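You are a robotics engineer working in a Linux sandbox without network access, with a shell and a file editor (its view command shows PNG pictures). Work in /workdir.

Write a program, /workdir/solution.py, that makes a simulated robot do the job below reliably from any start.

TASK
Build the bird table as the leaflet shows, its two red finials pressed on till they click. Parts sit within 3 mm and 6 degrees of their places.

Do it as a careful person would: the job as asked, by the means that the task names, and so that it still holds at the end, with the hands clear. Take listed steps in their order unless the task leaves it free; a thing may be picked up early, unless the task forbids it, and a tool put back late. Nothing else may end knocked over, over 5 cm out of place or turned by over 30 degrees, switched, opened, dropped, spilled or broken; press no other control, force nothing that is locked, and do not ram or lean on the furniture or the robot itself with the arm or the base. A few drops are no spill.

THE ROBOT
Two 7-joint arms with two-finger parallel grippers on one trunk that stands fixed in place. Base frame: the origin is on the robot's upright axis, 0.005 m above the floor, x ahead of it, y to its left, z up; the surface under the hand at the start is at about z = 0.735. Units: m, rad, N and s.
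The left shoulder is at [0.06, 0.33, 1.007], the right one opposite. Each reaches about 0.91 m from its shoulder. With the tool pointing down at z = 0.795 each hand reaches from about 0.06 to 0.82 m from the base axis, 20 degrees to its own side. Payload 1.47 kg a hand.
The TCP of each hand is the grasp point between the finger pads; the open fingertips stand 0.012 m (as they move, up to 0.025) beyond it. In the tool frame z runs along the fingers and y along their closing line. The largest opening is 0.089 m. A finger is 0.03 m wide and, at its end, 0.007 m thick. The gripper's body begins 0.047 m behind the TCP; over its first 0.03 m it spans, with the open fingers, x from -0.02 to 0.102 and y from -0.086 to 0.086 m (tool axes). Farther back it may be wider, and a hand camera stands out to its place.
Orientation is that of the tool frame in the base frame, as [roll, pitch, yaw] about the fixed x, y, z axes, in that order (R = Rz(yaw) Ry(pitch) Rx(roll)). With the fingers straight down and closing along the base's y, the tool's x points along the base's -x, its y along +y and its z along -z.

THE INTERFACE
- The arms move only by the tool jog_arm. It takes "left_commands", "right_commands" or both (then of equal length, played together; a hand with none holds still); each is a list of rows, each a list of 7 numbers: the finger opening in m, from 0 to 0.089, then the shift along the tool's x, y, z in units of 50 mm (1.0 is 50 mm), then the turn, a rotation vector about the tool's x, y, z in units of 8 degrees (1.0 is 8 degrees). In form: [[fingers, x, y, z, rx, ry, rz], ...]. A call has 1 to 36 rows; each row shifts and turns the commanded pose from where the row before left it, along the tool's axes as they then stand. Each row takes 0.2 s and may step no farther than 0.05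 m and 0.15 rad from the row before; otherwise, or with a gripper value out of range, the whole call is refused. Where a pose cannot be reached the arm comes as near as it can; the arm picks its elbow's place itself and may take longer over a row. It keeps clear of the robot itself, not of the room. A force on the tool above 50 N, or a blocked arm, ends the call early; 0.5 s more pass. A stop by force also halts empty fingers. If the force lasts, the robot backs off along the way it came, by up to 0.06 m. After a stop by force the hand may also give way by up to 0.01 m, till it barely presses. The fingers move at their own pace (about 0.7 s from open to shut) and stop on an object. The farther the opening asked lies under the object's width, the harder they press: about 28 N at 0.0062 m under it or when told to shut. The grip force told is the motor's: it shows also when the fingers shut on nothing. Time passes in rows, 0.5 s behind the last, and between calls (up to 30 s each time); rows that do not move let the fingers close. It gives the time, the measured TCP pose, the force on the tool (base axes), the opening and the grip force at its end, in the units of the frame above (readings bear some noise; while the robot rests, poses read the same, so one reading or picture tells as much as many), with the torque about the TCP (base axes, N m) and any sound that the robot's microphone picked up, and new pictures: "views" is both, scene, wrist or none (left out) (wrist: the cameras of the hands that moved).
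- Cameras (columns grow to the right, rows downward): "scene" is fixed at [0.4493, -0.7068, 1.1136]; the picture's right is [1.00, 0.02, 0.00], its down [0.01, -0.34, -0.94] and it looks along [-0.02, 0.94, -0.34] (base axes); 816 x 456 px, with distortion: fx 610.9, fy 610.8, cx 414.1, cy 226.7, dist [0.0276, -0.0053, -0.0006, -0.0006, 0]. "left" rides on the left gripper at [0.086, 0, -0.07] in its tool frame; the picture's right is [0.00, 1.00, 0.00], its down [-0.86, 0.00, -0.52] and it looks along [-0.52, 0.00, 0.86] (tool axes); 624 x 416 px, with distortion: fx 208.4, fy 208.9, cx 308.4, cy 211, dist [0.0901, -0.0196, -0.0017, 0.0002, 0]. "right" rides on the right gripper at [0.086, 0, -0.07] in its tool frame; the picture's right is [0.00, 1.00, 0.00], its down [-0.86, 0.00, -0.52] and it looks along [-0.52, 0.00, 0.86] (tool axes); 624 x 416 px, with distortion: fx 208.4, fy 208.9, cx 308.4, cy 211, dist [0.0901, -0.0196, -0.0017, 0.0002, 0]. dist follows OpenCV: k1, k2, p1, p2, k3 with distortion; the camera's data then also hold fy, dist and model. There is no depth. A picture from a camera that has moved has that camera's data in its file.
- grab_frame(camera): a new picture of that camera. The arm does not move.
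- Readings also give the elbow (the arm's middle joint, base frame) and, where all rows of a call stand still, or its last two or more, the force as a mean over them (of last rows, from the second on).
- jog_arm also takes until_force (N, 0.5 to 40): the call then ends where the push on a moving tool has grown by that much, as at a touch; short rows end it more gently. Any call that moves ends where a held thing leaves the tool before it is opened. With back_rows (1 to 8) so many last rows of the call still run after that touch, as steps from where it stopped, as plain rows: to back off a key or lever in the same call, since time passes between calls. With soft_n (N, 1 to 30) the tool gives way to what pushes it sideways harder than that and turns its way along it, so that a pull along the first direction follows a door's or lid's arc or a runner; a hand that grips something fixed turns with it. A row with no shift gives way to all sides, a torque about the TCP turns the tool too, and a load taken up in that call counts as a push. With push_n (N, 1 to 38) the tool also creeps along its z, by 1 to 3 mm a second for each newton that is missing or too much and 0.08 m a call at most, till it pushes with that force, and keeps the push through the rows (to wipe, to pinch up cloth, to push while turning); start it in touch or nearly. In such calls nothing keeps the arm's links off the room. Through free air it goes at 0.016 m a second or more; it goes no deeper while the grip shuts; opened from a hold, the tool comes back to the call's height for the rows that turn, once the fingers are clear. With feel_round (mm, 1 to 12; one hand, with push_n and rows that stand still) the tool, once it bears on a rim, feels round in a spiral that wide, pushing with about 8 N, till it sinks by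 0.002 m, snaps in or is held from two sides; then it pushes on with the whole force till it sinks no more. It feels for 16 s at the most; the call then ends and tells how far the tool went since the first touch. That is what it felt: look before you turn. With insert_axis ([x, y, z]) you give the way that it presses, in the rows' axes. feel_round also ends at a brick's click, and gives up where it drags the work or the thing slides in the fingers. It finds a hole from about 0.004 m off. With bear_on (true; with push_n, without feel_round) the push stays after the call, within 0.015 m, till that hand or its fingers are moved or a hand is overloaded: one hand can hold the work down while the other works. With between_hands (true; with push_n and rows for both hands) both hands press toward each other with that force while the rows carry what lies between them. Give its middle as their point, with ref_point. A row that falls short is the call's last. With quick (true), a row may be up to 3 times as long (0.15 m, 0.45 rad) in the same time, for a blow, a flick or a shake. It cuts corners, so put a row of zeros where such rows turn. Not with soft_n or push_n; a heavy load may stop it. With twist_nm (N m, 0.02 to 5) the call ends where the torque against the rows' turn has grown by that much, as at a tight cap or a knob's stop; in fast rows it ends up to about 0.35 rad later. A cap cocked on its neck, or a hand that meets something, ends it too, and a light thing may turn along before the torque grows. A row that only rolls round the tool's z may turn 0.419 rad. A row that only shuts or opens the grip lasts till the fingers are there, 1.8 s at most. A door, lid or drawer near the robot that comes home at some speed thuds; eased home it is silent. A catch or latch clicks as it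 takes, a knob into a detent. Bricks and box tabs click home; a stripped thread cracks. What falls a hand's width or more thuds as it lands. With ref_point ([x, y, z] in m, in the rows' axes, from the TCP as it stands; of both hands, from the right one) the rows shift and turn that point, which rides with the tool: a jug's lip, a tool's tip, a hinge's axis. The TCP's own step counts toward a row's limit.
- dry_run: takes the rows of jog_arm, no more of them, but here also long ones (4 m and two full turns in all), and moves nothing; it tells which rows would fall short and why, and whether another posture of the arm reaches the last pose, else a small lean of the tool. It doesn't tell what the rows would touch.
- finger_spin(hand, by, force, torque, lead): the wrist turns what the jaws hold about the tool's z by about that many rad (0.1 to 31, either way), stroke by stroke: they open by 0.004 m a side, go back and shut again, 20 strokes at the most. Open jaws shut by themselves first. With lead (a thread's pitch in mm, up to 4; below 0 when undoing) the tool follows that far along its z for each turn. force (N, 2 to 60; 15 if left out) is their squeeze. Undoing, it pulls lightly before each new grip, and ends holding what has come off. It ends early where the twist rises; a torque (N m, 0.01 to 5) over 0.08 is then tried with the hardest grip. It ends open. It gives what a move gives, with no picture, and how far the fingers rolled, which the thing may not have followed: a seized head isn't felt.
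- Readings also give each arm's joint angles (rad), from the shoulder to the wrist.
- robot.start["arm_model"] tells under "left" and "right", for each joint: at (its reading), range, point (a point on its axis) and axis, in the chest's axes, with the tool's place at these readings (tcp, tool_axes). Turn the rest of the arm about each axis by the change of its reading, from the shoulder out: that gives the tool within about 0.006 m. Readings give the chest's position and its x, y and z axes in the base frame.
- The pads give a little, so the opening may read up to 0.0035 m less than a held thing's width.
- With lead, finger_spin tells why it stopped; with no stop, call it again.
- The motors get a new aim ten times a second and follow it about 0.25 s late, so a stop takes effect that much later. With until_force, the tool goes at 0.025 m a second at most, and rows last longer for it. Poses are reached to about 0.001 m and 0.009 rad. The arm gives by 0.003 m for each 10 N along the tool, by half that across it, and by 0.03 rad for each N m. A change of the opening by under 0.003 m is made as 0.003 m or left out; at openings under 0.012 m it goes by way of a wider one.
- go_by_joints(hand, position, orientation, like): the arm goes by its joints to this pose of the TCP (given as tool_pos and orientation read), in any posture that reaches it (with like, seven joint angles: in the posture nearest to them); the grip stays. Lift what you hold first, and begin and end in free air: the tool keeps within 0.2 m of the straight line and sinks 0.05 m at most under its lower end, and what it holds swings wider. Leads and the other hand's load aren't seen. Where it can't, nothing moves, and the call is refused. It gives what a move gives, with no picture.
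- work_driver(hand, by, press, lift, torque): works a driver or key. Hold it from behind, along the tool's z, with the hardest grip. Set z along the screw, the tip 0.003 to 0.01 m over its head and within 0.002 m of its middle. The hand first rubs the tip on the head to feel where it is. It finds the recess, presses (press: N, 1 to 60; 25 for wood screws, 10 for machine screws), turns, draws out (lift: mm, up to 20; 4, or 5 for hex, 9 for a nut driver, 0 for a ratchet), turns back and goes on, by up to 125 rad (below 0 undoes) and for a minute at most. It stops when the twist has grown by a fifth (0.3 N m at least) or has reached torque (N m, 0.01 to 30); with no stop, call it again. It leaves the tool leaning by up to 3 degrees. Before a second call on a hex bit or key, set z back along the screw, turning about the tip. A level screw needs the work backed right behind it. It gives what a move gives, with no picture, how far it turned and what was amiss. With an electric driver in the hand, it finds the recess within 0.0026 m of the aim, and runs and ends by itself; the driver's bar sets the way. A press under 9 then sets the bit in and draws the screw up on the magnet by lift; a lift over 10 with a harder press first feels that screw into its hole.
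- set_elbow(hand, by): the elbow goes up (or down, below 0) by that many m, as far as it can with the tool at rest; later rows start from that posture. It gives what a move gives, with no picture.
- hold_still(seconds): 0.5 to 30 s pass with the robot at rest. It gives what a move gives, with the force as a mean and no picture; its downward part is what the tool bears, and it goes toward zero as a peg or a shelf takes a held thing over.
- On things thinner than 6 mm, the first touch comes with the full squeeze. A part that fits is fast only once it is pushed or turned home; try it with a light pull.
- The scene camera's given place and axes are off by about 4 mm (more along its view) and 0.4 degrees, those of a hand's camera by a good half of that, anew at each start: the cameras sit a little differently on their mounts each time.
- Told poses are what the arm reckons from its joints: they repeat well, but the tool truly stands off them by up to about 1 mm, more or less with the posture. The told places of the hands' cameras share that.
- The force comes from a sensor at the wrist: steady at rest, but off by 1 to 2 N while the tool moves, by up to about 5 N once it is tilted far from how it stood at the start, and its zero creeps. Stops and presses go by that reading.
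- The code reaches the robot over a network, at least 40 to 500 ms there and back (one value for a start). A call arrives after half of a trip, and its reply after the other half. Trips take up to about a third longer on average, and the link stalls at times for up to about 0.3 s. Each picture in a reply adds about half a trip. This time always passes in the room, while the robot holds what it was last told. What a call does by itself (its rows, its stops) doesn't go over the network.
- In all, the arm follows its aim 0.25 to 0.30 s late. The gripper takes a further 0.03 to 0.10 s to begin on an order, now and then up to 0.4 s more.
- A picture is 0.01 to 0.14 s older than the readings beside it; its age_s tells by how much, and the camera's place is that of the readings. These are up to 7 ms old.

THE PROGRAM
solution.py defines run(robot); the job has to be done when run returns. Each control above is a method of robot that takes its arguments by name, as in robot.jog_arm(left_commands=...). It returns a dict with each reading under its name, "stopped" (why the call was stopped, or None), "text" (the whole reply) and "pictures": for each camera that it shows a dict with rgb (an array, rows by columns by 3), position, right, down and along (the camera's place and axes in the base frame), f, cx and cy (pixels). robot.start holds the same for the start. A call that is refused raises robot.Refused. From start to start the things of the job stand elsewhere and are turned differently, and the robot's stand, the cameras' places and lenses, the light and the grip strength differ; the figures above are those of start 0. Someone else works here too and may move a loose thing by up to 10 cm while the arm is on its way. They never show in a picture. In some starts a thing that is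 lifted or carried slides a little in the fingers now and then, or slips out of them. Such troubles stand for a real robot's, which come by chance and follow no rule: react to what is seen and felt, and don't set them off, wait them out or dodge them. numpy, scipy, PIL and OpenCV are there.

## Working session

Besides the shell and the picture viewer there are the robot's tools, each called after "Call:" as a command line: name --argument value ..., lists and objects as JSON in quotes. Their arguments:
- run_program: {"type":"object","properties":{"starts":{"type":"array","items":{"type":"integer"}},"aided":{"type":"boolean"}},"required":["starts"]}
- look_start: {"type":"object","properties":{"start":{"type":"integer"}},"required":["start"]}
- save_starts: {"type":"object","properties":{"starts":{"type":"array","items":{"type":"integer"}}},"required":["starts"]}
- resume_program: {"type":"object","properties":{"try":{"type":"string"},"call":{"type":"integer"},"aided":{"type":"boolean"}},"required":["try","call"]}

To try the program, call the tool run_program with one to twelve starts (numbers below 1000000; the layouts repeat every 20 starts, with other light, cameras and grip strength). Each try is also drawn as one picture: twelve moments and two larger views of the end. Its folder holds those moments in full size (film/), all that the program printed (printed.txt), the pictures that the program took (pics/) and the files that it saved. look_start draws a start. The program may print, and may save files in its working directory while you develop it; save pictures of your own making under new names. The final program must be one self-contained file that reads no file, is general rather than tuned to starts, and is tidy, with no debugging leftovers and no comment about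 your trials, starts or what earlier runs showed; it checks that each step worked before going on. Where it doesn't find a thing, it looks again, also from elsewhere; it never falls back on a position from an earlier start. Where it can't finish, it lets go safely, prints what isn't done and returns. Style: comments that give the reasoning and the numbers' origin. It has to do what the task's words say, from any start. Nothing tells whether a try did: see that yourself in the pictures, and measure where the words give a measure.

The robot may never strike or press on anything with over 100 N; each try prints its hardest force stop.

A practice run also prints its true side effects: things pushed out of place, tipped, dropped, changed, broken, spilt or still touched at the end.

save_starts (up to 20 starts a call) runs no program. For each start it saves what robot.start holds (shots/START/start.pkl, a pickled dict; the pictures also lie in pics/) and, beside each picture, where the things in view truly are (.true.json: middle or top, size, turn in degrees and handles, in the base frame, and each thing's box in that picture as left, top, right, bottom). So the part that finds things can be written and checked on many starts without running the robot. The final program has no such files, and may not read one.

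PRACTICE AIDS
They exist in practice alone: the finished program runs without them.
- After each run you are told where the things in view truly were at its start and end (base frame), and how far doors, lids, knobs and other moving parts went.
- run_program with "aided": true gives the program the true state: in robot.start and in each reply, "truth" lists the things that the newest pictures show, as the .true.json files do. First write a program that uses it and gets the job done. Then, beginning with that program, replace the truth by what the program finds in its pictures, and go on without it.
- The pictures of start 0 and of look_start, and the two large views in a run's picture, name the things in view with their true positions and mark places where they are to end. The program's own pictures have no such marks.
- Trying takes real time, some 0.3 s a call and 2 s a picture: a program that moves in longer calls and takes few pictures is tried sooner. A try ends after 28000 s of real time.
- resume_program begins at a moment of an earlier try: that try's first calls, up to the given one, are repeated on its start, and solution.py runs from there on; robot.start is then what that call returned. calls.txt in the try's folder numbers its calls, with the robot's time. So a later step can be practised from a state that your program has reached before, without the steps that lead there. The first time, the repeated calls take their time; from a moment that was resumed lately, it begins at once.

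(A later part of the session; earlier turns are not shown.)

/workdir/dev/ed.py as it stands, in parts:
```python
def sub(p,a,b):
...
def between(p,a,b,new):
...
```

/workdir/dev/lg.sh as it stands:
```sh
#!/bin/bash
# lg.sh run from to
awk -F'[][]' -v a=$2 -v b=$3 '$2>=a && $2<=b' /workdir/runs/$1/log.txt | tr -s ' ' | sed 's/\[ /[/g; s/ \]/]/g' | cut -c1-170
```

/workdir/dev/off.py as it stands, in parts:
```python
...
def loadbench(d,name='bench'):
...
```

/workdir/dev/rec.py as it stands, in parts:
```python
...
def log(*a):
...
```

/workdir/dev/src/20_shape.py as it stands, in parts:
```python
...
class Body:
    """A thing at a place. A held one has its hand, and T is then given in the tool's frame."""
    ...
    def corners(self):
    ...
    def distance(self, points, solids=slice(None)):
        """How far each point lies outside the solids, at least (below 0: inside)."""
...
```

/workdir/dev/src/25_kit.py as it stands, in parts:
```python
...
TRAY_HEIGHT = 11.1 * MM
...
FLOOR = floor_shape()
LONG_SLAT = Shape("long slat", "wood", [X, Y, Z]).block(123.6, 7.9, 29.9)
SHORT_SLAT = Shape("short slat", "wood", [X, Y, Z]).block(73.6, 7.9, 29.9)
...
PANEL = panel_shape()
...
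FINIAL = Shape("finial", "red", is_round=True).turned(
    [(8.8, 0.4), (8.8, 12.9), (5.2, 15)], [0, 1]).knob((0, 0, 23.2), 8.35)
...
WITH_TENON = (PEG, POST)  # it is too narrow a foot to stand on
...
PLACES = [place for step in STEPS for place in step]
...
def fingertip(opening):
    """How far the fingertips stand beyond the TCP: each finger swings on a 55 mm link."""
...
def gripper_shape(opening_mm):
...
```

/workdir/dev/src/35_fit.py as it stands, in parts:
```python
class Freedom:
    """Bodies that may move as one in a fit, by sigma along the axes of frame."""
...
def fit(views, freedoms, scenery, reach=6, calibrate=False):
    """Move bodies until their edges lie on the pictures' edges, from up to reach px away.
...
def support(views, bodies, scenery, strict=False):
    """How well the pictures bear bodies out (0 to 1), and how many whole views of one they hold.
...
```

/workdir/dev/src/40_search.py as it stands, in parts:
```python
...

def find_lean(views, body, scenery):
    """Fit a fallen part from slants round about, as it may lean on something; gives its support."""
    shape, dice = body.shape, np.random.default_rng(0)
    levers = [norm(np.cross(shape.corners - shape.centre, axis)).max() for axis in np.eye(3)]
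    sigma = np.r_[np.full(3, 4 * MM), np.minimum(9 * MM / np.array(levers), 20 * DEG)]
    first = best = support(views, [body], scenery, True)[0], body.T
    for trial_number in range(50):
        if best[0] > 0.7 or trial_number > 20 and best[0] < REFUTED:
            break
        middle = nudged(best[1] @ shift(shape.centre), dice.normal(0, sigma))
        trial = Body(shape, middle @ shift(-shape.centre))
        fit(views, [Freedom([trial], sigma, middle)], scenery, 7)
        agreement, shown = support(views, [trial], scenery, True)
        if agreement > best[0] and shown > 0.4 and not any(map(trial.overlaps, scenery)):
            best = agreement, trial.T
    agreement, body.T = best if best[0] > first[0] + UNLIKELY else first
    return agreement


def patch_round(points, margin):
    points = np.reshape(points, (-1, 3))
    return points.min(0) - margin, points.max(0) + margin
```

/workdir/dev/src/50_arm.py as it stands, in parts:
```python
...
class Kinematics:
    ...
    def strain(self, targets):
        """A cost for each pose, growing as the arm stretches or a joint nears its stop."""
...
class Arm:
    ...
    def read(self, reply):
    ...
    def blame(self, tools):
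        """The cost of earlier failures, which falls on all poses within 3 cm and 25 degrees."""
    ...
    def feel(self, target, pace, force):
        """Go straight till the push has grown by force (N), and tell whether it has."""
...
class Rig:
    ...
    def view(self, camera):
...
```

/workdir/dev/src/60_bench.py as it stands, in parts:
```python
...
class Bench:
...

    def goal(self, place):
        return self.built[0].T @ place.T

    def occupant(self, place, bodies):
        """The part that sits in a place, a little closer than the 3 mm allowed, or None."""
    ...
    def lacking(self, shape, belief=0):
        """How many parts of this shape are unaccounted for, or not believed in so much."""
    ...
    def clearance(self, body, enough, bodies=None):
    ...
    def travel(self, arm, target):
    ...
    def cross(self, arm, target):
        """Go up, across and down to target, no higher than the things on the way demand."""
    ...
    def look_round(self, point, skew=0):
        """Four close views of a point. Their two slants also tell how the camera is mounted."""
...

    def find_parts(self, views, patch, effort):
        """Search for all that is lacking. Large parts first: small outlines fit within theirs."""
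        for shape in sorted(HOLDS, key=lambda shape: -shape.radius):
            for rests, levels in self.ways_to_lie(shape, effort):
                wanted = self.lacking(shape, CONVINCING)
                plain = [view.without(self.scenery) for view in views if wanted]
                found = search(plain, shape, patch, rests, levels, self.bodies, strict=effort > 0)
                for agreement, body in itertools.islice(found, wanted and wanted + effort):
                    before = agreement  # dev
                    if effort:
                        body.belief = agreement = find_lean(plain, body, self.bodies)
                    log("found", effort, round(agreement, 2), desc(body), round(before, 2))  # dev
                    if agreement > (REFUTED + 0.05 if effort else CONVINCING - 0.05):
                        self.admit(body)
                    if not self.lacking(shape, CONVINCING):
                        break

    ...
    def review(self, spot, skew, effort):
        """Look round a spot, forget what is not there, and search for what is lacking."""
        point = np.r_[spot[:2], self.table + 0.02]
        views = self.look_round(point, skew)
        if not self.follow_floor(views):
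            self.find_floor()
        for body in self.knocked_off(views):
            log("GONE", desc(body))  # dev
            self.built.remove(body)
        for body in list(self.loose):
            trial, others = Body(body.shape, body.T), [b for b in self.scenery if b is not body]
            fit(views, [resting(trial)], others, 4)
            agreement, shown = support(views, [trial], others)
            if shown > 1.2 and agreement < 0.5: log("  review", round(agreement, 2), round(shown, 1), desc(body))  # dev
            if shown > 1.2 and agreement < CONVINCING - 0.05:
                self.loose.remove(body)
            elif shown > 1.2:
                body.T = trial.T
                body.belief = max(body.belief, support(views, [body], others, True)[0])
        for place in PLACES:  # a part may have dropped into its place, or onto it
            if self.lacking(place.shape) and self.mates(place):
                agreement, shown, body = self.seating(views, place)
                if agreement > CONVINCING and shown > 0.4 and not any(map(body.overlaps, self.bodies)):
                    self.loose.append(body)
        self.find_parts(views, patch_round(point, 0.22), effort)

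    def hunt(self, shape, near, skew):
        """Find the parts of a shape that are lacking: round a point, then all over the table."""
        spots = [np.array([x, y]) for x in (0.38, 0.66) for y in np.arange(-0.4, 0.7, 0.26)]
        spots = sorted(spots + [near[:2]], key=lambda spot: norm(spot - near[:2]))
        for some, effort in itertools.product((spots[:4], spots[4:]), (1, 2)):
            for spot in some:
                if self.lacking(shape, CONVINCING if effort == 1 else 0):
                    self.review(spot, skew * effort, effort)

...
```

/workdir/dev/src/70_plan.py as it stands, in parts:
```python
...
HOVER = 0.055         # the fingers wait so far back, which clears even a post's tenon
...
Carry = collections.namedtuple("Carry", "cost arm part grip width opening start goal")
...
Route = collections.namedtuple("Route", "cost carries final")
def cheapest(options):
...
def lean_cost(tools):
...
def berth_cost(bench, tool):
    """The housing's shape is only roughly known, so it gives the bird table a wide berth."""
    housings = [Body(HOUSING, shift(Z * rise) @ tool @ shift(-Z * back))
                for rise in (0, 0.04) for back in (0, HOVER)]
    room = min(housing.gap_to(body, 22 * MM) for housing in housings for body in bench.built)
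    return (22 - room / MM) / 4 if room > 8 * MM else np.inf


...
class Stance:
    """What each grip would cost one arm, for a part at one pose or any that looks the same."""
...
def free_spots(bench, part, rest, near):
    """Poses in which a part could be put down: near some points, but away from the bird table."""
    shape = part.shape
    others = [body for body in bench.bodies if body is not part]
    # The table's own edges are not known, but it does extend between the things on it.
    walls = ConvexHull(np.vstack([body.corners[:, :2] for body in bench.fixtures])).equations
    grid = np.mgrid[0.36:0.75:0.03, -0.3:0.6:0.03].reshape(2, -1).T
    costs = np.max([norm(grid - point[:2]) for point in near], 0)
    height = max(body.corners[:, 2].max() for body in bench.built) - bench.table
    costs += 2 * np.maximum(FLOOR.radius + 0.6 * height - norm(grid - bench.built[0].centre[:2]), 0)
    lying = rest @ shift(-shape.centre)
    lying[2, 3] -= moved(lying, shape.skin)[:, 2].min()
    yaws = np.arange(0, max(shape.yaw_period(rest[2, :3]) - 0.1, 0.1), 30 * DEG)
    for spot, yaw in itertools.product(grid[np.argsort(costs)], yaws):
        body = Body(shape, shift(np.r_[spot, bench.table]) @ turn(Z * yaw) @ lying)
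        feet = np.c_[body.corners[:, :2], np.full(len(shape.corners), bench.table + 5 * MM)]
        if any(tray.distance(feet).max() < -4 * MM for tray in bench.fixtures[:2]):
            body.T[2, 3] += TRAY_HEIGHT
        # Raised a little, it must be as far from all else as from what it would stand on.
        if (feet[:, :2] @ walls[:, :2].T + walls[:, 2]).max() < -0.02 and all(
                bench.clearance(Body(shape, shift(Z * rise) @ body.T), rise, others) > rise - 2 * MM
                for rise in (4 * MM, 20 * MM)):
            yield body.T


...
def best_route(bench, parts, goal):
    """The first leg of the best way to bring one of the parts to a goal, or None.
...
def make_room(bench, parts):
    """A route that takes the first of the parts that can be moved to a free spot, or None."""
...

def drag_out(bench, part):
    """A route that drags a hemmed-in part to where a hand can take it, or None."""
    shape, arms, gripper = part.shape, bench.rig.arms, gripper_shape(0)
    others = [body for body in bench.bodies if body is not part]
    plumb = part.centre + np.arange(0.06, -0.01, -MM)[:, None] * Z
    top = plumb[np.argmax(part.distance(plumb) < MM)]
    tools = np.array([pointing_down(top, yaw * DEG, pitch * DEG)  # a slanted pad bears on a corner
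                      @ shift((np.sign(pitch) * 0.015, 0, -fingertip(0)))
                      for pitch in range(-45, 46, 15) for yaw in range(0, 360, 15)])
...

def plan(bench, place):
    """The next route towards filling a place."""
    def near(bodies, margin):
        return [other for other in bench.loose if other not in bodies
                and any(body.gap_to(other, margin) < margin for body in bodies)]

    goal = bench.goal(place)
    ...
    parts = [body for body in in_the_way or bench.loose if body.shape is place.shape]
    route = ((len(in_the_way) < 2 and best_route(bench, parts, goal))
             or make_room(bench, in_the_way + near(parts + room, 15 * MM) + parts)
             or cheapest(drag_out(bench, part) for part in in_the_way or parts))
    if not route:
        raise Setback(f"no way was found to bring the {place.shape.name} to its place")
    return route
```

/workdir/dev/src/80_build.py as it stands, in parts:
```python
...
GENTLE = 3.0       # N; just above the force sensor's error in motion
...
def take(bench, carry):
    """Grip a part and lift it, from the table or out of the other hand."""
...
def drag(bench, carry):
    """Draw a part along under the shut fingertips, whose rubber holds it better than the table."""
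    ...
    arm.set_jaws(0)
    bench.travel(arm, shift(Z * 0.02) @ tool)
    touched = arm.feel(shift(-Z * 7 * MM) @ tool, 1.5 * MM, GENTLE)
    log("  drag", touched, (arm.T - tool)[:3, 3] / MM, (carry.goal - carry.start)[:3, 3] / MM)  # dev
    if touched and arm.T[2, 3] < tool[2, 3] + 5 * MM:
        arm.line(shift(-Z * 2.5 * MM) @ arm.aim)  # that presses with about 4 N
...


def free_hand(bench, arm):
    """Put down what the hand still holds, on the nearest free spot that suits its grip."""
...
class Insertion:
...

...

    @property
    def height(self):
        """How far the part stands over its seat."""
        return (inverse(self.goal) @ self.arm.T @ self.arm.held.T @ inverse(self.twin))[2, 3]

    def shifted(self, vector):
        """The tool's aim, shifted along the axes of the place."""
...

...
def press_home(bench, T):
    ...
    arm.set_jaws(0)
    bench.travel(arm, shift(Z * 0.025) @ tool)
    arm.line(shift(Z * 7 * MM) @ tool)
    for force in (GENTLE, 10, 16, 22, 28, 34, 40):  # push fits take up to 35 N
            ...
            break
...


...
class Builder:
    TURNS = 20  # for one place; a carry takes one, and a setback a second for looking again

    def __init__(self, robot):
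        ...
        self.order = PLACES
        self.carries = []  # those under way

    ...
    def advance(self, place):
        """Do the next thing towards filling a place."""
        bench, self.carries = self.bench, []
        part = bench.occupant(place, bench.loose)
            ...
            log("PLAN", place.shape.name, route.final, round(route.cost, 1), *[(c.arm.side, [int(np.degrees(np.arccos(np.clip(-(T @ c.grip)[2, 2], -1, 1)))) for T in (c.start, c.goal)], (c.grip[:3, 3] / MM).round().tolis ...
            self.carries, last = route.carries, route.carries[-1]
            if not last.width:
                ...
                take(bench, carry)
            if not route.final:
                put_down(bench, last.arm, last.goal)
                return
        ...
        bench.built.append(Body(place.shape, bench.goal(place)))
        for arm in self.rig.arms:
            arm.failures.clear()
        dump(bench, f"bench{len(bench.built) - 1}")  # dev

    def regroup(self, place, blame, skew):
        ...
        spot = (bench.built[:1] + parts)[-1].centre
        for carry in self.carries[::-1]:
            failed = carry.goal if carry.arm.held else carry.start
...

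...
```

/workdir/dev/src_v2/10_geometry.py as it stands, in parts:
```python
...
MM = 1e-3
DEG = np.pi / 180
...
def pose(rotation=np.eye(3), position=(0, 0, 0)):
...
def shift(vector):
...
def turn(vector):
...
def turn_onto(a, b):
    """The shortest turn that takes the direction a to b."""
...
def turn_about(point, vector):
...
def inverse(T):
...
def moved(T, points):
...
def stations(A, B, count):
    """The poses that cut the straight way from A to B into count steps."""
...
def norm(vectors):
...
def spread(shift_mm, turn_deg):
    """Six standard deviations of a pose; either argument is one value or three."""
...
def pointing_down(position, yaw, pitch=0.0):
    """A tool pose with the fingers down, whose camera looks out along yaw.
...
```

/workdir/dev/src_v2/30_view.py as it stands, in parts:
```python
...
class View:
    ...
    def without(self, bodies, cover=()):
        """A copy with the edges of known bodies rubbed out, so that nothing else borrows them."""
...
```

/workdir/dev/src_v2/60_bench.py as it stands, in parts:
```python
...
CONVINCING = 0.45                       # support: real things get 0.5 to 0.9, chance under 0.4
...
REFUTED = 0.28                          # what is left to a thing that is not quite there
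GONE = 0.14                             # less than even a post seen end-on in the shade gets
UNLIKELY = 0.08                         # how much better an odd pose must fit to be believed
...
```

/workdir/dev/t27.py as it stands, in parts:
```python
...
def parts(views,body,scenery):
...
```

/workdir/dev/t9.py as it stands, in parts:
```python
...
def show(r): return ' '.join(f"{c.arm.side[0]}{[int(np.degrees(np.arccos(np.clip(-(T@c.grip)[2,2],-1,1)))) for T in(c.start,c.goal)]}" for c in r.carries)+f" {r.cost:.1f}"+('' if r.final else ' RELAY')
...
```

View /workdir/tmp/a.png

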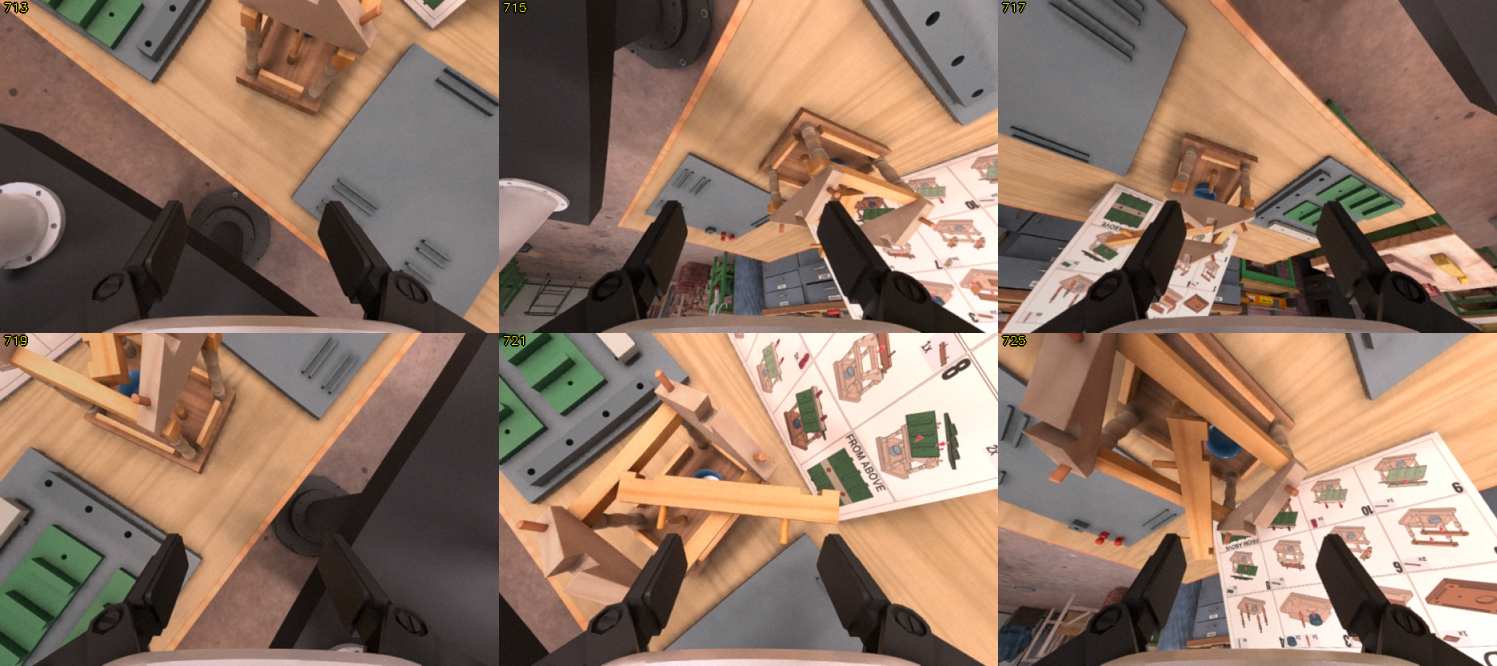

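```bash
cd /workdir/dev; rm -rf src_v3; cp -r src src_v3; cat > e11.py <<'E'
from ed import *
between('40_search.py','def find_lean(','def patch_round(','''def patch_round(''')
sub('40_search.py','def patch_round(def patch_round(','def patch_round(')
sub('60_bench.py','''    def find_parts(self, views, patch, effort):''','''    def credit(self, views, body):
        """The strict support of a stray part, less if it floats or is sunk into something."""
        agreement, shown = support(views, [body], self.bodies, True)
        if shown < 0.4 or agreement < GONE or any(map(body.overlaps, self.bodies)):
            return 0.0
        gap = self.clearance(body, 0.01) / MM
        if body.shape in WITH_TENON and body.T[2, 2] > 0.9:
            gap = max(gap, 0)
        return agreement * np.interp(gap, (-8, -2, 3, 10), (0.5, 1, 1, 0.7))

    def find_lean(self, views, body):
        """Fit a fallen part anew, tipped about one corner after another, as it may lean."""
        shape, dice = body.shape, np.random.default_rng(0)

        def fitted(T):
            trial = Body(shape, T)
            fit(views, [Freedom([trial], spread(4, 12))], self.bodies, 5)
            return self.credit(views, trial), trial.T

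        first = best = self.credit(views, body), body.T
        for count in range(90):
            if best[0] > 0.75 or count > 30 and best[0] < REFUTED:
                break
            corner, axis = dice.choice(shape.corners), dice.choice([X, Y, Z, shape.axis])
            lever = norm(np.cross(shape.corners - corner, axis)).max()
            tipped = best[1] @ turn_about(corner, axis * dice.normal(0, 10 * MM) / lever)
            option = fitted(shift(Z * dice.normal(0, 2 * MM)) @ tipped)
            best = option if option[0] > best[0] else best
        body.belief, body.T = best if best[0] > first[0] + UNLIKELY / 2 else first
        if shape is PANEL and body.T[2, 2] < 0:  # its top has all the edges of its underside
            righted = max((fitted(body.T @ turn_about(4 * MM * Z, axis * np.pi)) for axis in (X, Y)),
                          key=lambda option: option[0])
            if righted[0] > 0.65 * body.belief:
                body.T = righted[1]

    def find_parts(self, views, patch, effort):''')
sub('60_bench.py','''                        body.belief = agreement = find_lean(plain, body, self.bodies)
''','''                        self.find_lean(plain, body)
                        agreement = body.belief
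''')
sub('60_bench.py','''        point = np.r_[spot[:2], self.table + 0.02]
        views = self.look_round(point, skew)
''','''        point = np.r_[spot[:2], self.table + 0.02]
        if effort == 2 and norm(point - self.built[0].centre) < 0.2:
            point[2] += 0.6 * self.height
        views = self.look_round(point, skew)
''')
sub('60_bench.py','''    def goal(self, place):''','''    @property
    def height(self):
        """How tall the bird table is so far."""
        return max(body.corners[:, 2].max() for body in self.built) - self.table

    def goal(self, place):''')
sub('70_plan.py','''    height = max(body.corners[:, 2].max() for body in bench.built) - bench.table
    costs += 2 * np.maximum(FLOOR.radius + 0.6 * height - norm(grid - bench.built[0].centre[:2]), 0)
''','''    berth = FLOOR.radius + 0.6 * bench.height
    costs += 2 * np.maximum(berth - norm(grid - bench.built[0].centre[:2]), 0)
''')
sub('60_bench.py','''                if agreement > CONVINCING and shown > 0.4 and not any(map(body.overlaps, self.bodies)):
                    self.loose.append(body)
''','''                plain = [view.without(self.bodies, [body]) for view in views]
                body.belief = support(plain, [body], self.bodies, True)[0] + UNLIKELY
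                if agreement > 0.4: log("  belief", round(body.belief, 2))  # dev
                if (min(agreement, body.belief) > CONVINCING and shown > 0.4
                        and not any(map(body.overlaps, self.bodies))):
                    self.loose.append(body)
''')
sub('60_bench.py','''itertools.product((spots[:4], spots[4:]), (1, 2))''','''itertools.product((spots[:1], spots[1:4], spots[4:]), (1, 2))''')
sub('60_bench.py','''                if self.lacking(shape, CONVINCING if effort == 1 else 0):
''','''                if self.lacking(shape, CONVINCING if len(some) < 4 else 0):
''')
sub('70_plan.py','''    return (22 - room / MM) / 4 if room > 8 * MM else np.inf''','''    return np.interp(room / MM, (2, 8, 22), (12, 3.5, 0)) if room > 2 * MM else np.inf''')
between('70_plan.py','def drag_out(','def plan(','''def fingertips_on(point):
    """Tool poses, upright or leaning, in which the shut fingers bear on a point."""
    leans = [pose()] + [turn(turn(Z * side * DEG)[:3, 0] * lean * DEG)
                        for lean in (15, 30, 42) for side in range(0, 360, 45)]
    tools = np.array([shift(point) @ lean @ pointing_down((0, 0, 0), yaw * DEG)
                      for lean in leans for yaw in range(0, 360, 30)])
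    lowest = np.clip(-20 * tools[:, 2, :3], -1, 1) * (0.015, 0.007, fingertip(0))  # of the pads
    return tools @ np.array([shift(-corner) for corner in lowest])


def laid_flat(bench, shape, T):
    """The pose that a part takes up at T once it no longer leans on anything."""
    ups = [rest[2, :3] @ twin[:3, :3] for rest in shape.rests for twin in shape.twins]
    up = T[:3, :3] @ max(ups, key=lambda up: T[2, :3] @ up)
    centre = moved(T, shape.centre)
    T = shift(centre) @ turn_onto(up, Z) @ shift(-centre) @ T
    foot = np.r_[centre[:2], bench.table + 5 * MM][None]
    level = bench.table + TRAY_HEIGHT * any(tray.distance(foot) < 0 for tray in bench.fixtures[:2])
    return shift(Z * (level - moved(T, shape.skin)[:, 2].min())) @ T


def best_drag(bench, part, way):
    """The carry that drags a part by so much, or None."""
    others = [body for body in bench.bodies if body is not part]
    plumb = part.centre + np.arange(0.06, -0.01, -MM)[:, None] * Z
    tools = fingertips_on(plumb[np.argmax(part.distance(plumb) < MM)])
    options = [(cost, arm, tool) for arm in bench.rig.arms for tool, cost in zip(
        tools, lean_cost(tools) + arm.blame(tools) + arm.kinematics.strain(tools)
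        + arm.kinematics.strain(shift(way) @ tools)) if cost < np.inf]
    for cost, arm, tool in sorted(options, key=lambda option: option[0]):
        if all(bench.clearance(Body(gripper_shape(0), T), 2 * MM, others) >= 2 * MM
               and berth_cost(bench, T) < 4 for T in stations(tool, shift(way) @ tool, 6)):
            return Carry(cost, arm, part, inverse(part.T) @ tool, 0, 0, part.T, shift(way) @ part.T)
    return None


def drag_out(bench, part):
    """A route that drags a hemmed-in or leaning part to where a hand can take it, or None."""
    shape, others = part.shape, [body for body in bench.bodies if body is not part]
    axis = part.T[:3, :3] @ shape.axis
    headings = [turn(Z * (np.arctan2(axis[1], axis[0]) + angle * DEG))[:3, 0]
                for angle in range(0, 360, 15)]
    routes = []
    for length in np.arange(0.02, 0.17, 0.02):
        headings = [heading for heading in headings if len(routes) < 8 and bench.clearance(
            Body(shape, shift(heading * length + 3 * MM * Z) @ part.T), MM, others) > -2 * MM]
        for heading in headings:
            T = laid_flat(bench, shape, shift(heading * length) @ part.T)
            if bench.clearance(Body(shape, shift(3 * MM * Z) @ T), MM, others) < MM:
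                continue
            stances = [Stance(bench, arm, part, T) for arm in bench.rig.arms]
            onward = cheapest(map(best_carry, stances, stances))
            carry = onward and best_drag(bench, part, heading * (length + 0.01))  # the part lags
            if carry:
                routes.append(Route(carry.cost + onward.cost + 10 * length, [carry], False))
    return cheapest(routes)


''')
between('70_plan.py','''    route = ((len(in_the_way) < 2''','''    if not route:
        raise''','''    neighbours, roomier = near(parts + room, 15 * MM), copy.copy(bench)
    roomier.loose = [body for body in bench.loose if body not in neighbours]
    route = ((len(in_the_way) < 2 and best_route(bench, parts, goal))
             or make_room(bench, in_the_way)
             or (neighbours and best_route(roomier, parts, goal) and make_room(bench, neighbours))
             or make_room(bench, parts)
             or cheapest(drag_out(bench, part) for part in in_the_way or parts)
             or make_room(bench, neighbours))
''')
sub('80_build.py','''    bench.travel(arm, shift(Z * 0.02) @ tool)
    touched = arm.feel(shift(-Z * 7 * MM) @ tool, 1.5 * MM, GENTLE)''','''    bench.travel(arm, shift(Z * 0.025) @ tool)
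    touched = arm.feel(shift(-Z * 7 * MM) @ tool, 1.5 * MM, GENTLE)''')
sub('80_build.py','tool[2, 3] + 5 * MM:','tool[2, 3] + 0.012:')
sub('80_build.py','''        self.carries = []  # those under way''','''        self.carry = None  # the one last begun''')
sub('80_build.py','''        bench, self.carries = self.bench, []''','''        bench, self.carry = self.bench, None''')
between('80_build.py','''            self.carries, last = route''','''            if not route.final:''','''            for self.carry in route.carries:
                if not self.carry.width:
                    drag(bench, self.carry)
                    return
                take(bench, self.carry)
            arm = self.carry.arm
''')
s=open('src/80_build.py').read().replace('last.arm','arm').replace('last.goal','self.carry.goal'); open('src/80_build.py','w').write(s)
between('80_build.py','''        for carry in self.carries[::-1]:''','''        for arm in self.rig.arms:
            free_hand(bench, arm)
        bench.review''','''        if self.carry:
            carry, self.carry = self.carry, None
            failed = carry.goal if carry.arm.held else carry.start
            carry.arm.failures.append((failed @ carry.grip, blame))
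            holder = next((arm for arm in self.rig.arms if arm.held), carry.arm)
            spot = moved(holder.T, Z * HOVER)
''')
sub('80_build.py','TURNS = 20','TURNS = 30')
E
python e11.py; sed -n '/def advance/,/def build/p' src/80_build.py | grep -v "# dev"; (python t28.py 030_start111 030_start108 030_start106 030_start110:941 030_start102:586 > /tmp/a1.txt 2>&1 &) ; timeout 550 python t28.py 030_start101 030_start105 019_start91 | cut -c1-100; cut -c1-100 /tmp/a1.txt
```

```text
    def advance(self, place):
        """Do the next thing towards filling a place."""
        bench, self.carry = self.bench, None
        part = bench.occupant(place, bench.loose)
        if not part:
            route = plan(bench, place)
            for self.carry in route.carries:
                if not self.carry.width:
                    drag(bench, self.carry)
                    return
                take(bench, self.carry)
            arm = self.carry.arm
            if not route.final:
                put_down(bench, arm, self.carry.goal)
                return
            self.rig.clicked = False
            Insertion(bench, arm, place).run()
            let_go(arm)
            if place.shape is FINIAL and self.rig.clicked:
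                bench.loose.append(Body(FINIAL, bench.goal(place)))
            else:
                bench.inspect(arm, place)
            return
        if place.shape is FINIAL and not self.rig.clicked:
            press_home(bench, bench.goal(place))
        self.rig.clicked = False
        bench.loose.remove(part)
        bench.built.append(Body(place.shape, bench.goal(place)))
        for arm in self.rig.arms:
            arm.failures.clear()

    def regroup(self, place, blame, skew):
        """After a setback: free the hands, and see how things stand where it happened."""
        bench = self.bench
        parts = [body for body in bench.loose if body.shape is place.shape]
        spot = (bench.built[:1] + parts)[-1].centre
        if self.carry:
            carry, self.carry = self.carry, None
            failed = carry.goal if carry.arm.held else carry.start
            carry.arm.failures.append((failed @ carry.grip, blame))
            holder = next((arm for arm in self.rig.arms if arm.held), carry.arm)
            spot = moved(holder.T, Z * HOVER)
        for arm in self.rig.arms:
            free_hand(bench, arm)
        bench.review(spot, skew, 1)
        bench.hunt(place.shape, spot, skew + 40 * DEG)

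    def build(self):
== 030_start101 81 the short slat slipped out of the fingers 3 s
   was [81] found 1 0.73 short slat [ 476.29 -212.34  774.39] [ 20.4    0.57 103.25] 0.63
       found 1 0.76 short slat [ 476.17 -212.24  773.96] [ 20.5    0.04 103.44] 0.63
== 030_start101 135 the long slat slipped out of the fingers 6 s
   was [135] found 1 0.48 long slat [461.42 -71.45 767.46] [ 89.17   0.3  102.65] 0.48
       found 1 0.5 long slat [460.03 -71.65 765.71] [103.95  -0.38 103.39] 0.45
== 030_start101 254 the long slat slipped out of the fingers 0 s
   was [254] found 1 0.41 long slat [201.94 718.32 788.93] [15.74  0.14 13.56] 0.28
== 030_start101 300 the long slat has been moved 5 s
   was [300] found 1 0.27 long slat [401.22 857.27 754.87] [87.75 -0.22 13.81] 0.27
       found 1 0.33 long slat [399.24 855.09 761.38] [69.24 -2.48 12.  ] 0.26
       found 1 0.24 long slat [445.67 840.63 809.47] [ -96.82  -87.17 -159.79] 0.25
== 030_start101 336 the long slat has been moved 0 s
   was [336] found 1 0.29 long slat [466.62 827.3  764.33] [ 90.5    3.24 102.33] 0.29
== 030_start101 451 the apple peg slipped out of the fingers 15 s
   was [451] found 1 0.49 apple peg [493.92 117.41 772.34] [ 40.86  73.95 -69.79] 0.39
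       found 1 0.4 apple peg [493.99 118.57 773.76] [110.05  80.43   2.98] 0.4
       found 1 0.19 apple peg [695.5  291.18 787.63] [-164.51   20.9    18.61] 0.2
== 030_start101 504 the seed dish slipped out of the fingers 5 s
   was [504] found 1 0.72 seed dish [ 554.36 -236.82  770.99] [-0.    0.   -0.04] 0.72
       found 1 0.72 seed dish [ 554.36 -236.82  771.  ] [-0.    0.   -0.04] 0.72
== 030_start101 556 the post slipped out of the fingers 18 s
   was [556] found 1 0.56 post [553.9  355.05 823.97] [-0.02 -0.01 -0.  ] 0.56
       found 1 0.56 post [553.88 355.01 824.64] [-0.02  0.   -0.  ] 0.56
== 030_start101 583 the post slipped out of the fingers 17 s
   was [583] found 1 0.5 post [553.21 354.52 824.72] [-0.    0.01 -0.02] 0.5
       found 1 0.5 post [553.21 354.52 824.72] [-0.    0.01 -0.02] 0.5
== 030_start101 608 the post slipped out of the fingers 15 s
   was [608] found 1 0.44 post [553.46 354.42 825.05] [-0.03 -0.01  0.  ] 0.44
       found 1 0.48 post [553.52 354.28 825.2 ] [-0.36  0.06 30.88] 0.44
== 030_start101 909 the roof panel slipped out of the fingers 6 s
   was [909] found 1 0.58 roof panel [288.93 526.07 768.  ] [  0.19  -0.03 -83.1 ] 0.58
       found 1 0.58 roof panel [288.94 526.07 768.  ] [  0.19  -0.03 -83.11] 0.58
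== 030_start105 108 the long slat slipped out of the fingers 6 s
   was [108] found 1 0.71 long slat [505.09  71.71 768.52] [20.87 -0.52 99.58] 0.49
       found 1 0.67 long slat [505.11  71.67 768.61] [20.84 -0.39 99.57] 0.48
== 030_start105 159 the long slat slipped out of the fingers 7 s
   was [159] found 1 0.69 long slat [411.67 205.74 750.87] [90.9   0.46 25.24] 0.69
       found 1 0.69 long slat [411.67 205.74 750.87] [90.91  0.47 25.24] 0.69
== 030_start105 180 the fingers missed the long slat 5 s
   was [180] REFUSED go_by_joints it found no way there; nothing moved
       found 1 0.64 long slat [409.03 211.25 750.65] [91.79  1.54 27.51] 0.64
== 030_start105 312 the post slipped out of the fingers 14 s
   was [312] found 1 0.41 post [670.54 489.58 808.9 ] [-0.01  0.04 -0.  ] 0.41
       found 1 0.46 post [670.44 489.52 808.86] [ 0.15  0.36 36.65] 0.4
== 030_start105 437 the wall plate has been moved 1 s
   was [437] found 1 0.73 wall plate [647.5   63.37 763.92] [-3.5   0.03 99.58] 0.73
== 030_start105 642 the ridge cap slipped out of the fingers 8 s
   was [642] found 1 0.62 ridge cap [652.88 526.32 772.01] [ -7.67 -11.56 145.71] 0.62
       found 1 0.64 ridge cap [653.14 525.93 772.02] [ -8.23 -11.55 145.78] 0.56
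== 019_start91 516 the ridge cap slipped out of the fingers 5 s
   was [516] found 1 0.46 ridge cap [703.25 365.41 755.26] [ 0.78  0.44 97.09]
       found 1 0.77 ridge cap [703.74 365.57 759.9 ] [22.12  0.47 97.09] 0.41
== 030_start111 60 the short slat slipped out of the fingers 6 s
   was [60] found 1 0.52 short slat [576.42 -19.92 755.16] [83.97  0.21 12.04] 0.52
       found 1 0.57 short slat [575.75 -19.65 758.11] [67.78  1.51 11.96] 0.53
== 030_start108 111 the long slat slipped out of the fingers 8 s
   was [111] found 1 0.64 long slat [ 393.26 -146.31  751.36] [80.56 -0.25 76.25] 0.64
       found 1 0.64 long slat [ 393.19 -146.27  751.42] [81.16 -0.17 76.11] 0.64
       found 1 0.63 long slat [ 369.31 -113.03  758.29] [-21.05  -0.05  76.32] 0.31
== 030_start108 155 the fingers missed the long slat 5 s
   was [155] found 1 0.38 long slat [ 777.47 -165.53  733.7 ] [-76.42   8.1   66.82] 0.22
       found 1 0.18 long slat [ 784.52 -164.    803.52] [174.31 -87.1  -37.14] 0.21
       found 1 0.13 long slat [ 627.98 -107.28  746.37] [ 94.58  -0.61 167.11] 0.2
== 030_start108 227 the long slat slipped out of the fingers 5 s
   was [227] found 1 0.63 long slat [549.84 -64.09 743.28] [111.43   0.13 166.34] 0.63
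       found 1 0.65 long slat [549.86 -64.17 743.08] [112.17   0.18 166.35] 0.65
== 030_start106 332 the wall plate slipped out of the fingers 3 s
   was [332] found 1 0.79 wall plate [579.64 -65.86 764.24] [-3.93 -0.33 94.31] 0.79
       found 1 0.79 wall plate [579.63 -65.86 764.24] [-3.86 -0.33 94.31] 0.79
== 030_start106 363 the wall plate slipped out of the fingers 4 s
   was [363] found 1 0.81 wall plate [577.68 -66.33 764.43] [-0.31 -0.53 94.39] 0.81
       found 1 0.81 wall plate [577.68 -66.34 764.44] [-0.29 -0.52 94.39] 0.81
== 030_start106 388 the wall plate slipped out of the fingers 6 s
   was [388] found 1 0.69 wall plate [600.39 -67.6  763.89] [-0.36  0.32 93.05] 0.69
       found 1 0.69 wall plate [600.39 -67.6  763.89] [-0.37  0.33 93.04] 0.69
== 030_start106 415 the ridge beam slipped out of the fingers 19 s
   was [415] found 1 0.52 ridge beam [565.53  63.05 765.35] [86.49  6.51  5.38] 0.52
       found 1 0.52 ridge beam [565.55  63.04 765.33] [86.47  6.5   5.37] 0.52
== 030_start106 468 the gable slipped out of the fingers 15 s
   was [468] found 1 0.7 gable [483.6  -54.04 777.79] [-1.38 -0.22 94.11] 0.7
       found 1 0.7 gable [483.61 -54.03 777.77] [-1.38 -0.2  94.11] 0.7
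== 030_start106 497 the gable slipped out of the fingers 15 s
   was [497] found 1 0.69 gable [429.68 -55.19 777.38] [-0.33 -0.07 93.7 ] 0.69
       found 1 0.69 gable [429.67 -55.2  777.37] [-0.29 -0.1  93.71] 0.69
== 030_start106 524 the gable slipped out of the fingers 18 s
   was [524] found 1 0.54 gable [701.46  66.36 762.37] [-108.5    10.06  -39.96] 0.3
       found 1 0.54 gable [701.46  66.37 762.32] [-108.55   10.06  -39.97] 0.3
== 030_start106 551 the gable slipped out of the fingers 14 s
   was [551] found 1 0.72 gable [484.36 -53.58 777.97] [-1.12 -0.01 94.04] 0.72
       found 1 0.72 gable [484.36 -53.57 777.99] [-1.15 -0.01 94.04] 0.72
```

```bash
cd /workdir/dev; sleep 100; grep -A3 "roof panel slipped" /tmp/a1.txt | cut -c1-100; cat > q.py <<'E'
from t9 import *
def test(d,name,sh,fix=None):
    b=loadbench(d,name); parts=[x for x in b.loose if x.shape is sh]
    if fix:
        for p in parts[1:]: b.loose.remove(p)
        parts[0].T=shift(np.array(fix[:3])*MM)@pose(Rotation.from_euler('xyz',fix[3:],degrees=True).as_matrix())@shift(-sh.centre)
    pl=[p for p in PLACES if not b.occupant(p,b.built)][0]
    for i in range(4):
        t=time.time()
        try: r=plan(b,pl)
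        except Setback as e: print(d,e); return
        c=r.carries[-1]; print(d,c.part.shape.name,show(r),'w',c.width,(moved(c.goal,sh.centre)-moved(c.start,sh.centre))/MM,round(time.time()-t),flush=True)
        c.part.T=c.goal if c.width else laid_flat(b,sh,c.goal)
        if r.final: break
test('030_start111','bench1',SHORT_SLAT,[575.75,-19.65,758.11,67.78,1.51,11.96])
test('030_start108','regroup227',LONG_SLAT,[549.86,-64.17,743.08,112.17,0.18,166.35])
test('030_start108','regroup111',LONG_SLAT,[393.19,-146.27,751.42,81.16,-0.17,76.11])
test('019_start90','regroup128',LONG_SLAT)
test('030_start109','regroup849',FINIAL)
E
python q.py
```

```text
== 030_start106 950 the roof panel slipped out of the fingers 7 s
   was [950] found 1 0.58 roof panel [471.95 540.54 766.13] [  0.41   0.38 -92.65] 0.58
       found 1 0.58 roof panel [471.95 540.54 766.13] [  0.41   0.38 -92.65] 0.58
== 030_start106 973 the roof panel slipped out of the fingers 7 s
   was [973] found 1 0.54 roof panel [347.62 543.77 766.36] [  0.18  -0.15 -91.87] 0.54
       found 1 0.54 roof panel [347.66 543.79 766.31] [  0.2   -0.13 -91.86] 0.54
== 030_start106 1020 the roof panel slipped out of the fingers 6 s
   was [1020] found 1 0.68 roof panel [443.43 415.16 766.83] [-176.77   -5.17 -125.28] 0.68
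       found 1 0.49 roof panel [443.49 416.38 778.56] [   3.47   -5.14 -125.34] 0.68
== 030_start110 941 the roof panel slipped out of the fingers 20 s
   was [941] found 1 0.7 roof panel [603.83 388.22 755.45] [173.28  -5.33 -30.36] 0.7
       found 1 0.45 roof panel [603.66 389.92 766.77] [ -6.63  -5.45 -30.39] 0.7
== 030_start102 586 the roof panel slipped out of the fingers 3 s
   was [586] found 1 0.73 roof panel [403.1  550.57 754.3 ] [176.11  -2.41  35.92] 0.73
       found 1 0.73 roof panel [403.08 550.59 754.28] [176.12  -2.41  35.91] 0.73
030_start111 short slat l[0, 0] 3.5 RELAY w 0 [-169.76    9.02    0.  ] 3
030_start111 short slat l[0, 44] r[45, 0] 7.4 w 0.0079 [ 112.12  146.44 -124.22] 4
030_start108 long slat l[0, 0] 2.8 RELAY w 0 [-96.53  52.74   0.  ] 2
030_start108 long slat r[0, 44] l[45, 0] 7.7 w 0.0079 [ 154.58   -5.77 -125.02] 4
030_start108 long slat r[8, 44] l[45, 0] 8.4 w 0.0079 [ 154.32  234.71 -124.99] 4
019_start90 long slat l[14, 14] 3.4 RELAY w 0 [-127.06  -27.51    0.  ] 2
019_start90 long slat r[14, 45] l[45, 0] 8.5 w 0.0079 [ 167.4   417.97 -124.39] 4
030_start109 finial r[49, 45] 8.9 RELAY w 0.016800000000000002 [-102.9  -372.7    17.81] 17
030_start109 finial r[0, 0] 1.4 w 0.0178 [113.04 270.25 177.97] 1
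```

```bash
cd /workdir/dev; ./lg.sh 030_start101 135 260 | grep -vE "SITS|floor|in hand" | cut -c1-125; echo; ./lg.sh 030_start105 108 215 | grep -vE "SITS|floor|in hand"| cut -c1-125
```

```text
[135] found 1 0.48 long slat [461.42 -71.45 767.46] [89.17 0.3 102.65] 0.48
[135] PLAN long slat True 0.6 ('left', [6, 0], [-0.0, 0.0, 37.0])
[140] confirm 0.63 [0.23 1.15 0.02] rival 0.68 1
[143] touched [0. -0.19 -3.59 -0.11 -0.15 -0.03] room 3.75 error 0.2
[145] confirm 0.57 [0.24 0.08 0.33] rival 0.58 0
[146] gripped 0.0 [-0. -1.29 -0.84 -0.07 -0.31 0.13] [-2.2 -0.5 0.6]
[154] mates 1 [-0.11 -0.15 -0.18 -0.09 0.06 -0.02]
[156] down 3.0 [0.69 0.08 5.53] [0.1 0.5 1.2]
[157] down 6.0 [0.86 0.19 3.73] [-0.1 0. 0.6]
[157] wiggle
[159] down 3.0 [0.43 -0.25 1.42] [-0.5 0.1 0.5]
[159] TAPS long slat 1 1.4
[165] built [[0.7, 0.7, 0.7], [1.5, 1.4, 0.9]]
[165] PLAN long slat False 1.0 ('left', [1, 0], [-0.0, 0.0, 42.0])
[169] confirm 0.77 [0.79 1.44 -0.04] rival 0.79 3
[172] touched [-0.35 -0.13 -6.36 0.09 -0.16 0.22] room 3.75 error -2.6
[174] confirm 0.74 [0.08 0.06 2.4] rival 0.49 3
[175] gripped 0.2 [-0.21 -0.64 -2.84 -0.36 0.39 0.2] [-0.4 0.4 0.7]
[183] put down [0.94 -0.83 -0.13]
[185] PLAN long slat True 7.5 ('right', [0, 44], [-56.0, 24.0, 15.0]) ('left', [45, 0], [-0.0, 0.0, 37.0])
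[193] confirm 0.61 [-1.09 0.3 -0.03] rival 0.72 7
[196] confirm 0.66 [-1.03 3.47 -2.59] rival 0.8 2
[197] STOPPED stopped in row 1 (right hand): the force on the tool passed its limit at 50 N (the readings are from after the 
[197] gripped -8.4 [-2.96 1.14 3.42 -0.3 -0.33 -0.7] [-0.6 -0.2 0.8]
[199] SETBACK the fingers missed the long slat
[208] PLAN long slat True 8.1 ('left', [4, 44], [-56.0, 24.0, 15.0]) ('right', [45, 0], [-0.0, 0.0, 37.0])
[213] confirm 0.82 [1.07 1.3 -0.07] rival 0.74 8
[216] touched [-0.18 -0.23 -2.55 -0.01 0.09 0.02] room 1.75 error -0.8
[218] confirm 0.85 [0.43 -0.07 -0.52] rival 0.64 10
[219] gripped 0.5 [0.01 -0.76 0.55 -0.2 0.01 0.06] [-0.6 0.4 0.1]
[228] in the air (np.float64(0.5930918251807727), np.float64(0.8936170212765957)) [0.5 -1.14 1.1 -0.04 0.14 0.4]
[231] in the air (np.float64(0.5972649177572559), np.float64(1.8085106382978724)) [0.6 0.04 1.89 1.66 -0.11 0.3]
[232] gripped 0.4 [0.1 -0.33 -1.25 -1.39 -0.3 0.25] [-0.8 -0.1 -0.4]
[239] DROPPED long slat [414.7 46. 858.4]
[243] SETBACK the long slat slipped out of the fingers
[254] found 1 0.41 long slat [201.94 718.32 788.93] [15.74 0.14 13.56] 0.28
[254] found 1 0.27 long slat [424.92 672.66 758.76] [91.95 -3.95 108.63] 0.27

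[108] found 1 0.71 long slat [505.09 71.71 768.52] [20.87 -0.52 99.58] 0.49
[108] PLAN long slat True 1.3 ('left', [6, 0], [-0.0, 0.0, 41.0])
[111] confirm 0.67 [-0.55 -0.5 0.01] rival 0.79 2
[114] confirm 0.68 [0.16 0.17 1.46] rival 0.73 2
[115] gripped 0.1 [-0.34 1.04 -1.12 0.09 -0.57 0.01] [2.7 0.2 0.]
[123] mates 1 [-0.12 0.06 -0.23 -0.14 0.01 0.06]
[125] down 3.0 [-0.01 0.16 4.74] [-0.8 0.2 0.2]
[126] down 6.0 [0.62 0.32 3.84] [-1.2 0.3 0.3]
[126] wiggle
[128] down 3.0 [0.45 -0.43 -0.96] [0. 0.2 0.9]
[128] TAPS long slat 1 -1.0
[134] built [[0.7, 0.6, 0.7], [1.4, 1.4, 0.9]]
[134] PLAN long slat True 2.6 ('left', [20, 0], [-45.0, 0.0, 41.0])
[138] confirm 0.81 [-2.18 -1.97 0.] rival 0.62 161
[141] confirm 0.9 [0.45 -0.01 1.05] rival 0.49 107
[142] gripped 0.1 [0.21 0.4 -0.12 0.15 -0.69 -0.14] [-0.5 -0.9 0.2]
[146] DROPPED long slat [439.1 234.7 822.6]
[150] SETBACK the long slat slipped out of the fingers
[159] found 1 0.69 long slat [411.67 205.74 750.87] [90.9 0.46 25.24] 0.69
[159] PLAN long slat True 7.6 ('right', [1, 52], [-56.0, 24.0, 15.0]) ('left', [52, 0], [-0.0, 0.0, 37.0])
[164] confirm 0.89 [2.24 -1.17 -0.03] rival 0.92 2
[167] confirm 0.91 [-1.03 -0.44 -1.86] rival 0.86 2
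[168] gripped -7.5 [-2.01 0.24 4.63 -0.33 -0.24 -0.1] [-0.3 -0.9 3.9]
[170] SETBACK the fingers missed the long slat
[180] REFUSED go_by_joints it found no way there; nothing moved
[181] REFUSED go_by_joints it found no way there; nothing moved
[181] review 0.49 3.0 long slat [412.88 204.13 748.98] [90.85 0.52 25.2]
[181] SETBACK no way was found to bring the long slat to its place
[189] PLAN long slat True 8.0 ('right', [3, 44], [52.0, 24.0, 15.0]) ('left', [45, 0], [-0.0, 0.0, 37.0])
[193] confirm 0.8 [0.48 -0.3 0.] rival 0.81 1
[196] touched [-0.28 0.07 -1.14 0.24 -0.25 -0.1] room 1.75 error 0.6
[198] confirm 0.75 [0.08 -0.12 -0.13] rival 0.76 1
[199] gripped 0.1 [-0.41 0.15 0.53 -0.06 -0.2 -0.24] [-0.2 -0.3 -0.1]
[209] in the air (np.float64(0.764550844571773), np.float64(0.6808510638297872)) [-0.66 -0.28 0.7 0.52 -0.31 0.53]
[212] in the air (np.float64(0.7419346605628839), np.float64(1.4255319148936172)) [-0.07 0.54 -0.09 1.53 -0.24 0.77]
[213] gripped 0.5 [-0.29 0.11 1.14 -0.8 0.04 -0.32] [-0.8 -1.7 0.1]
```

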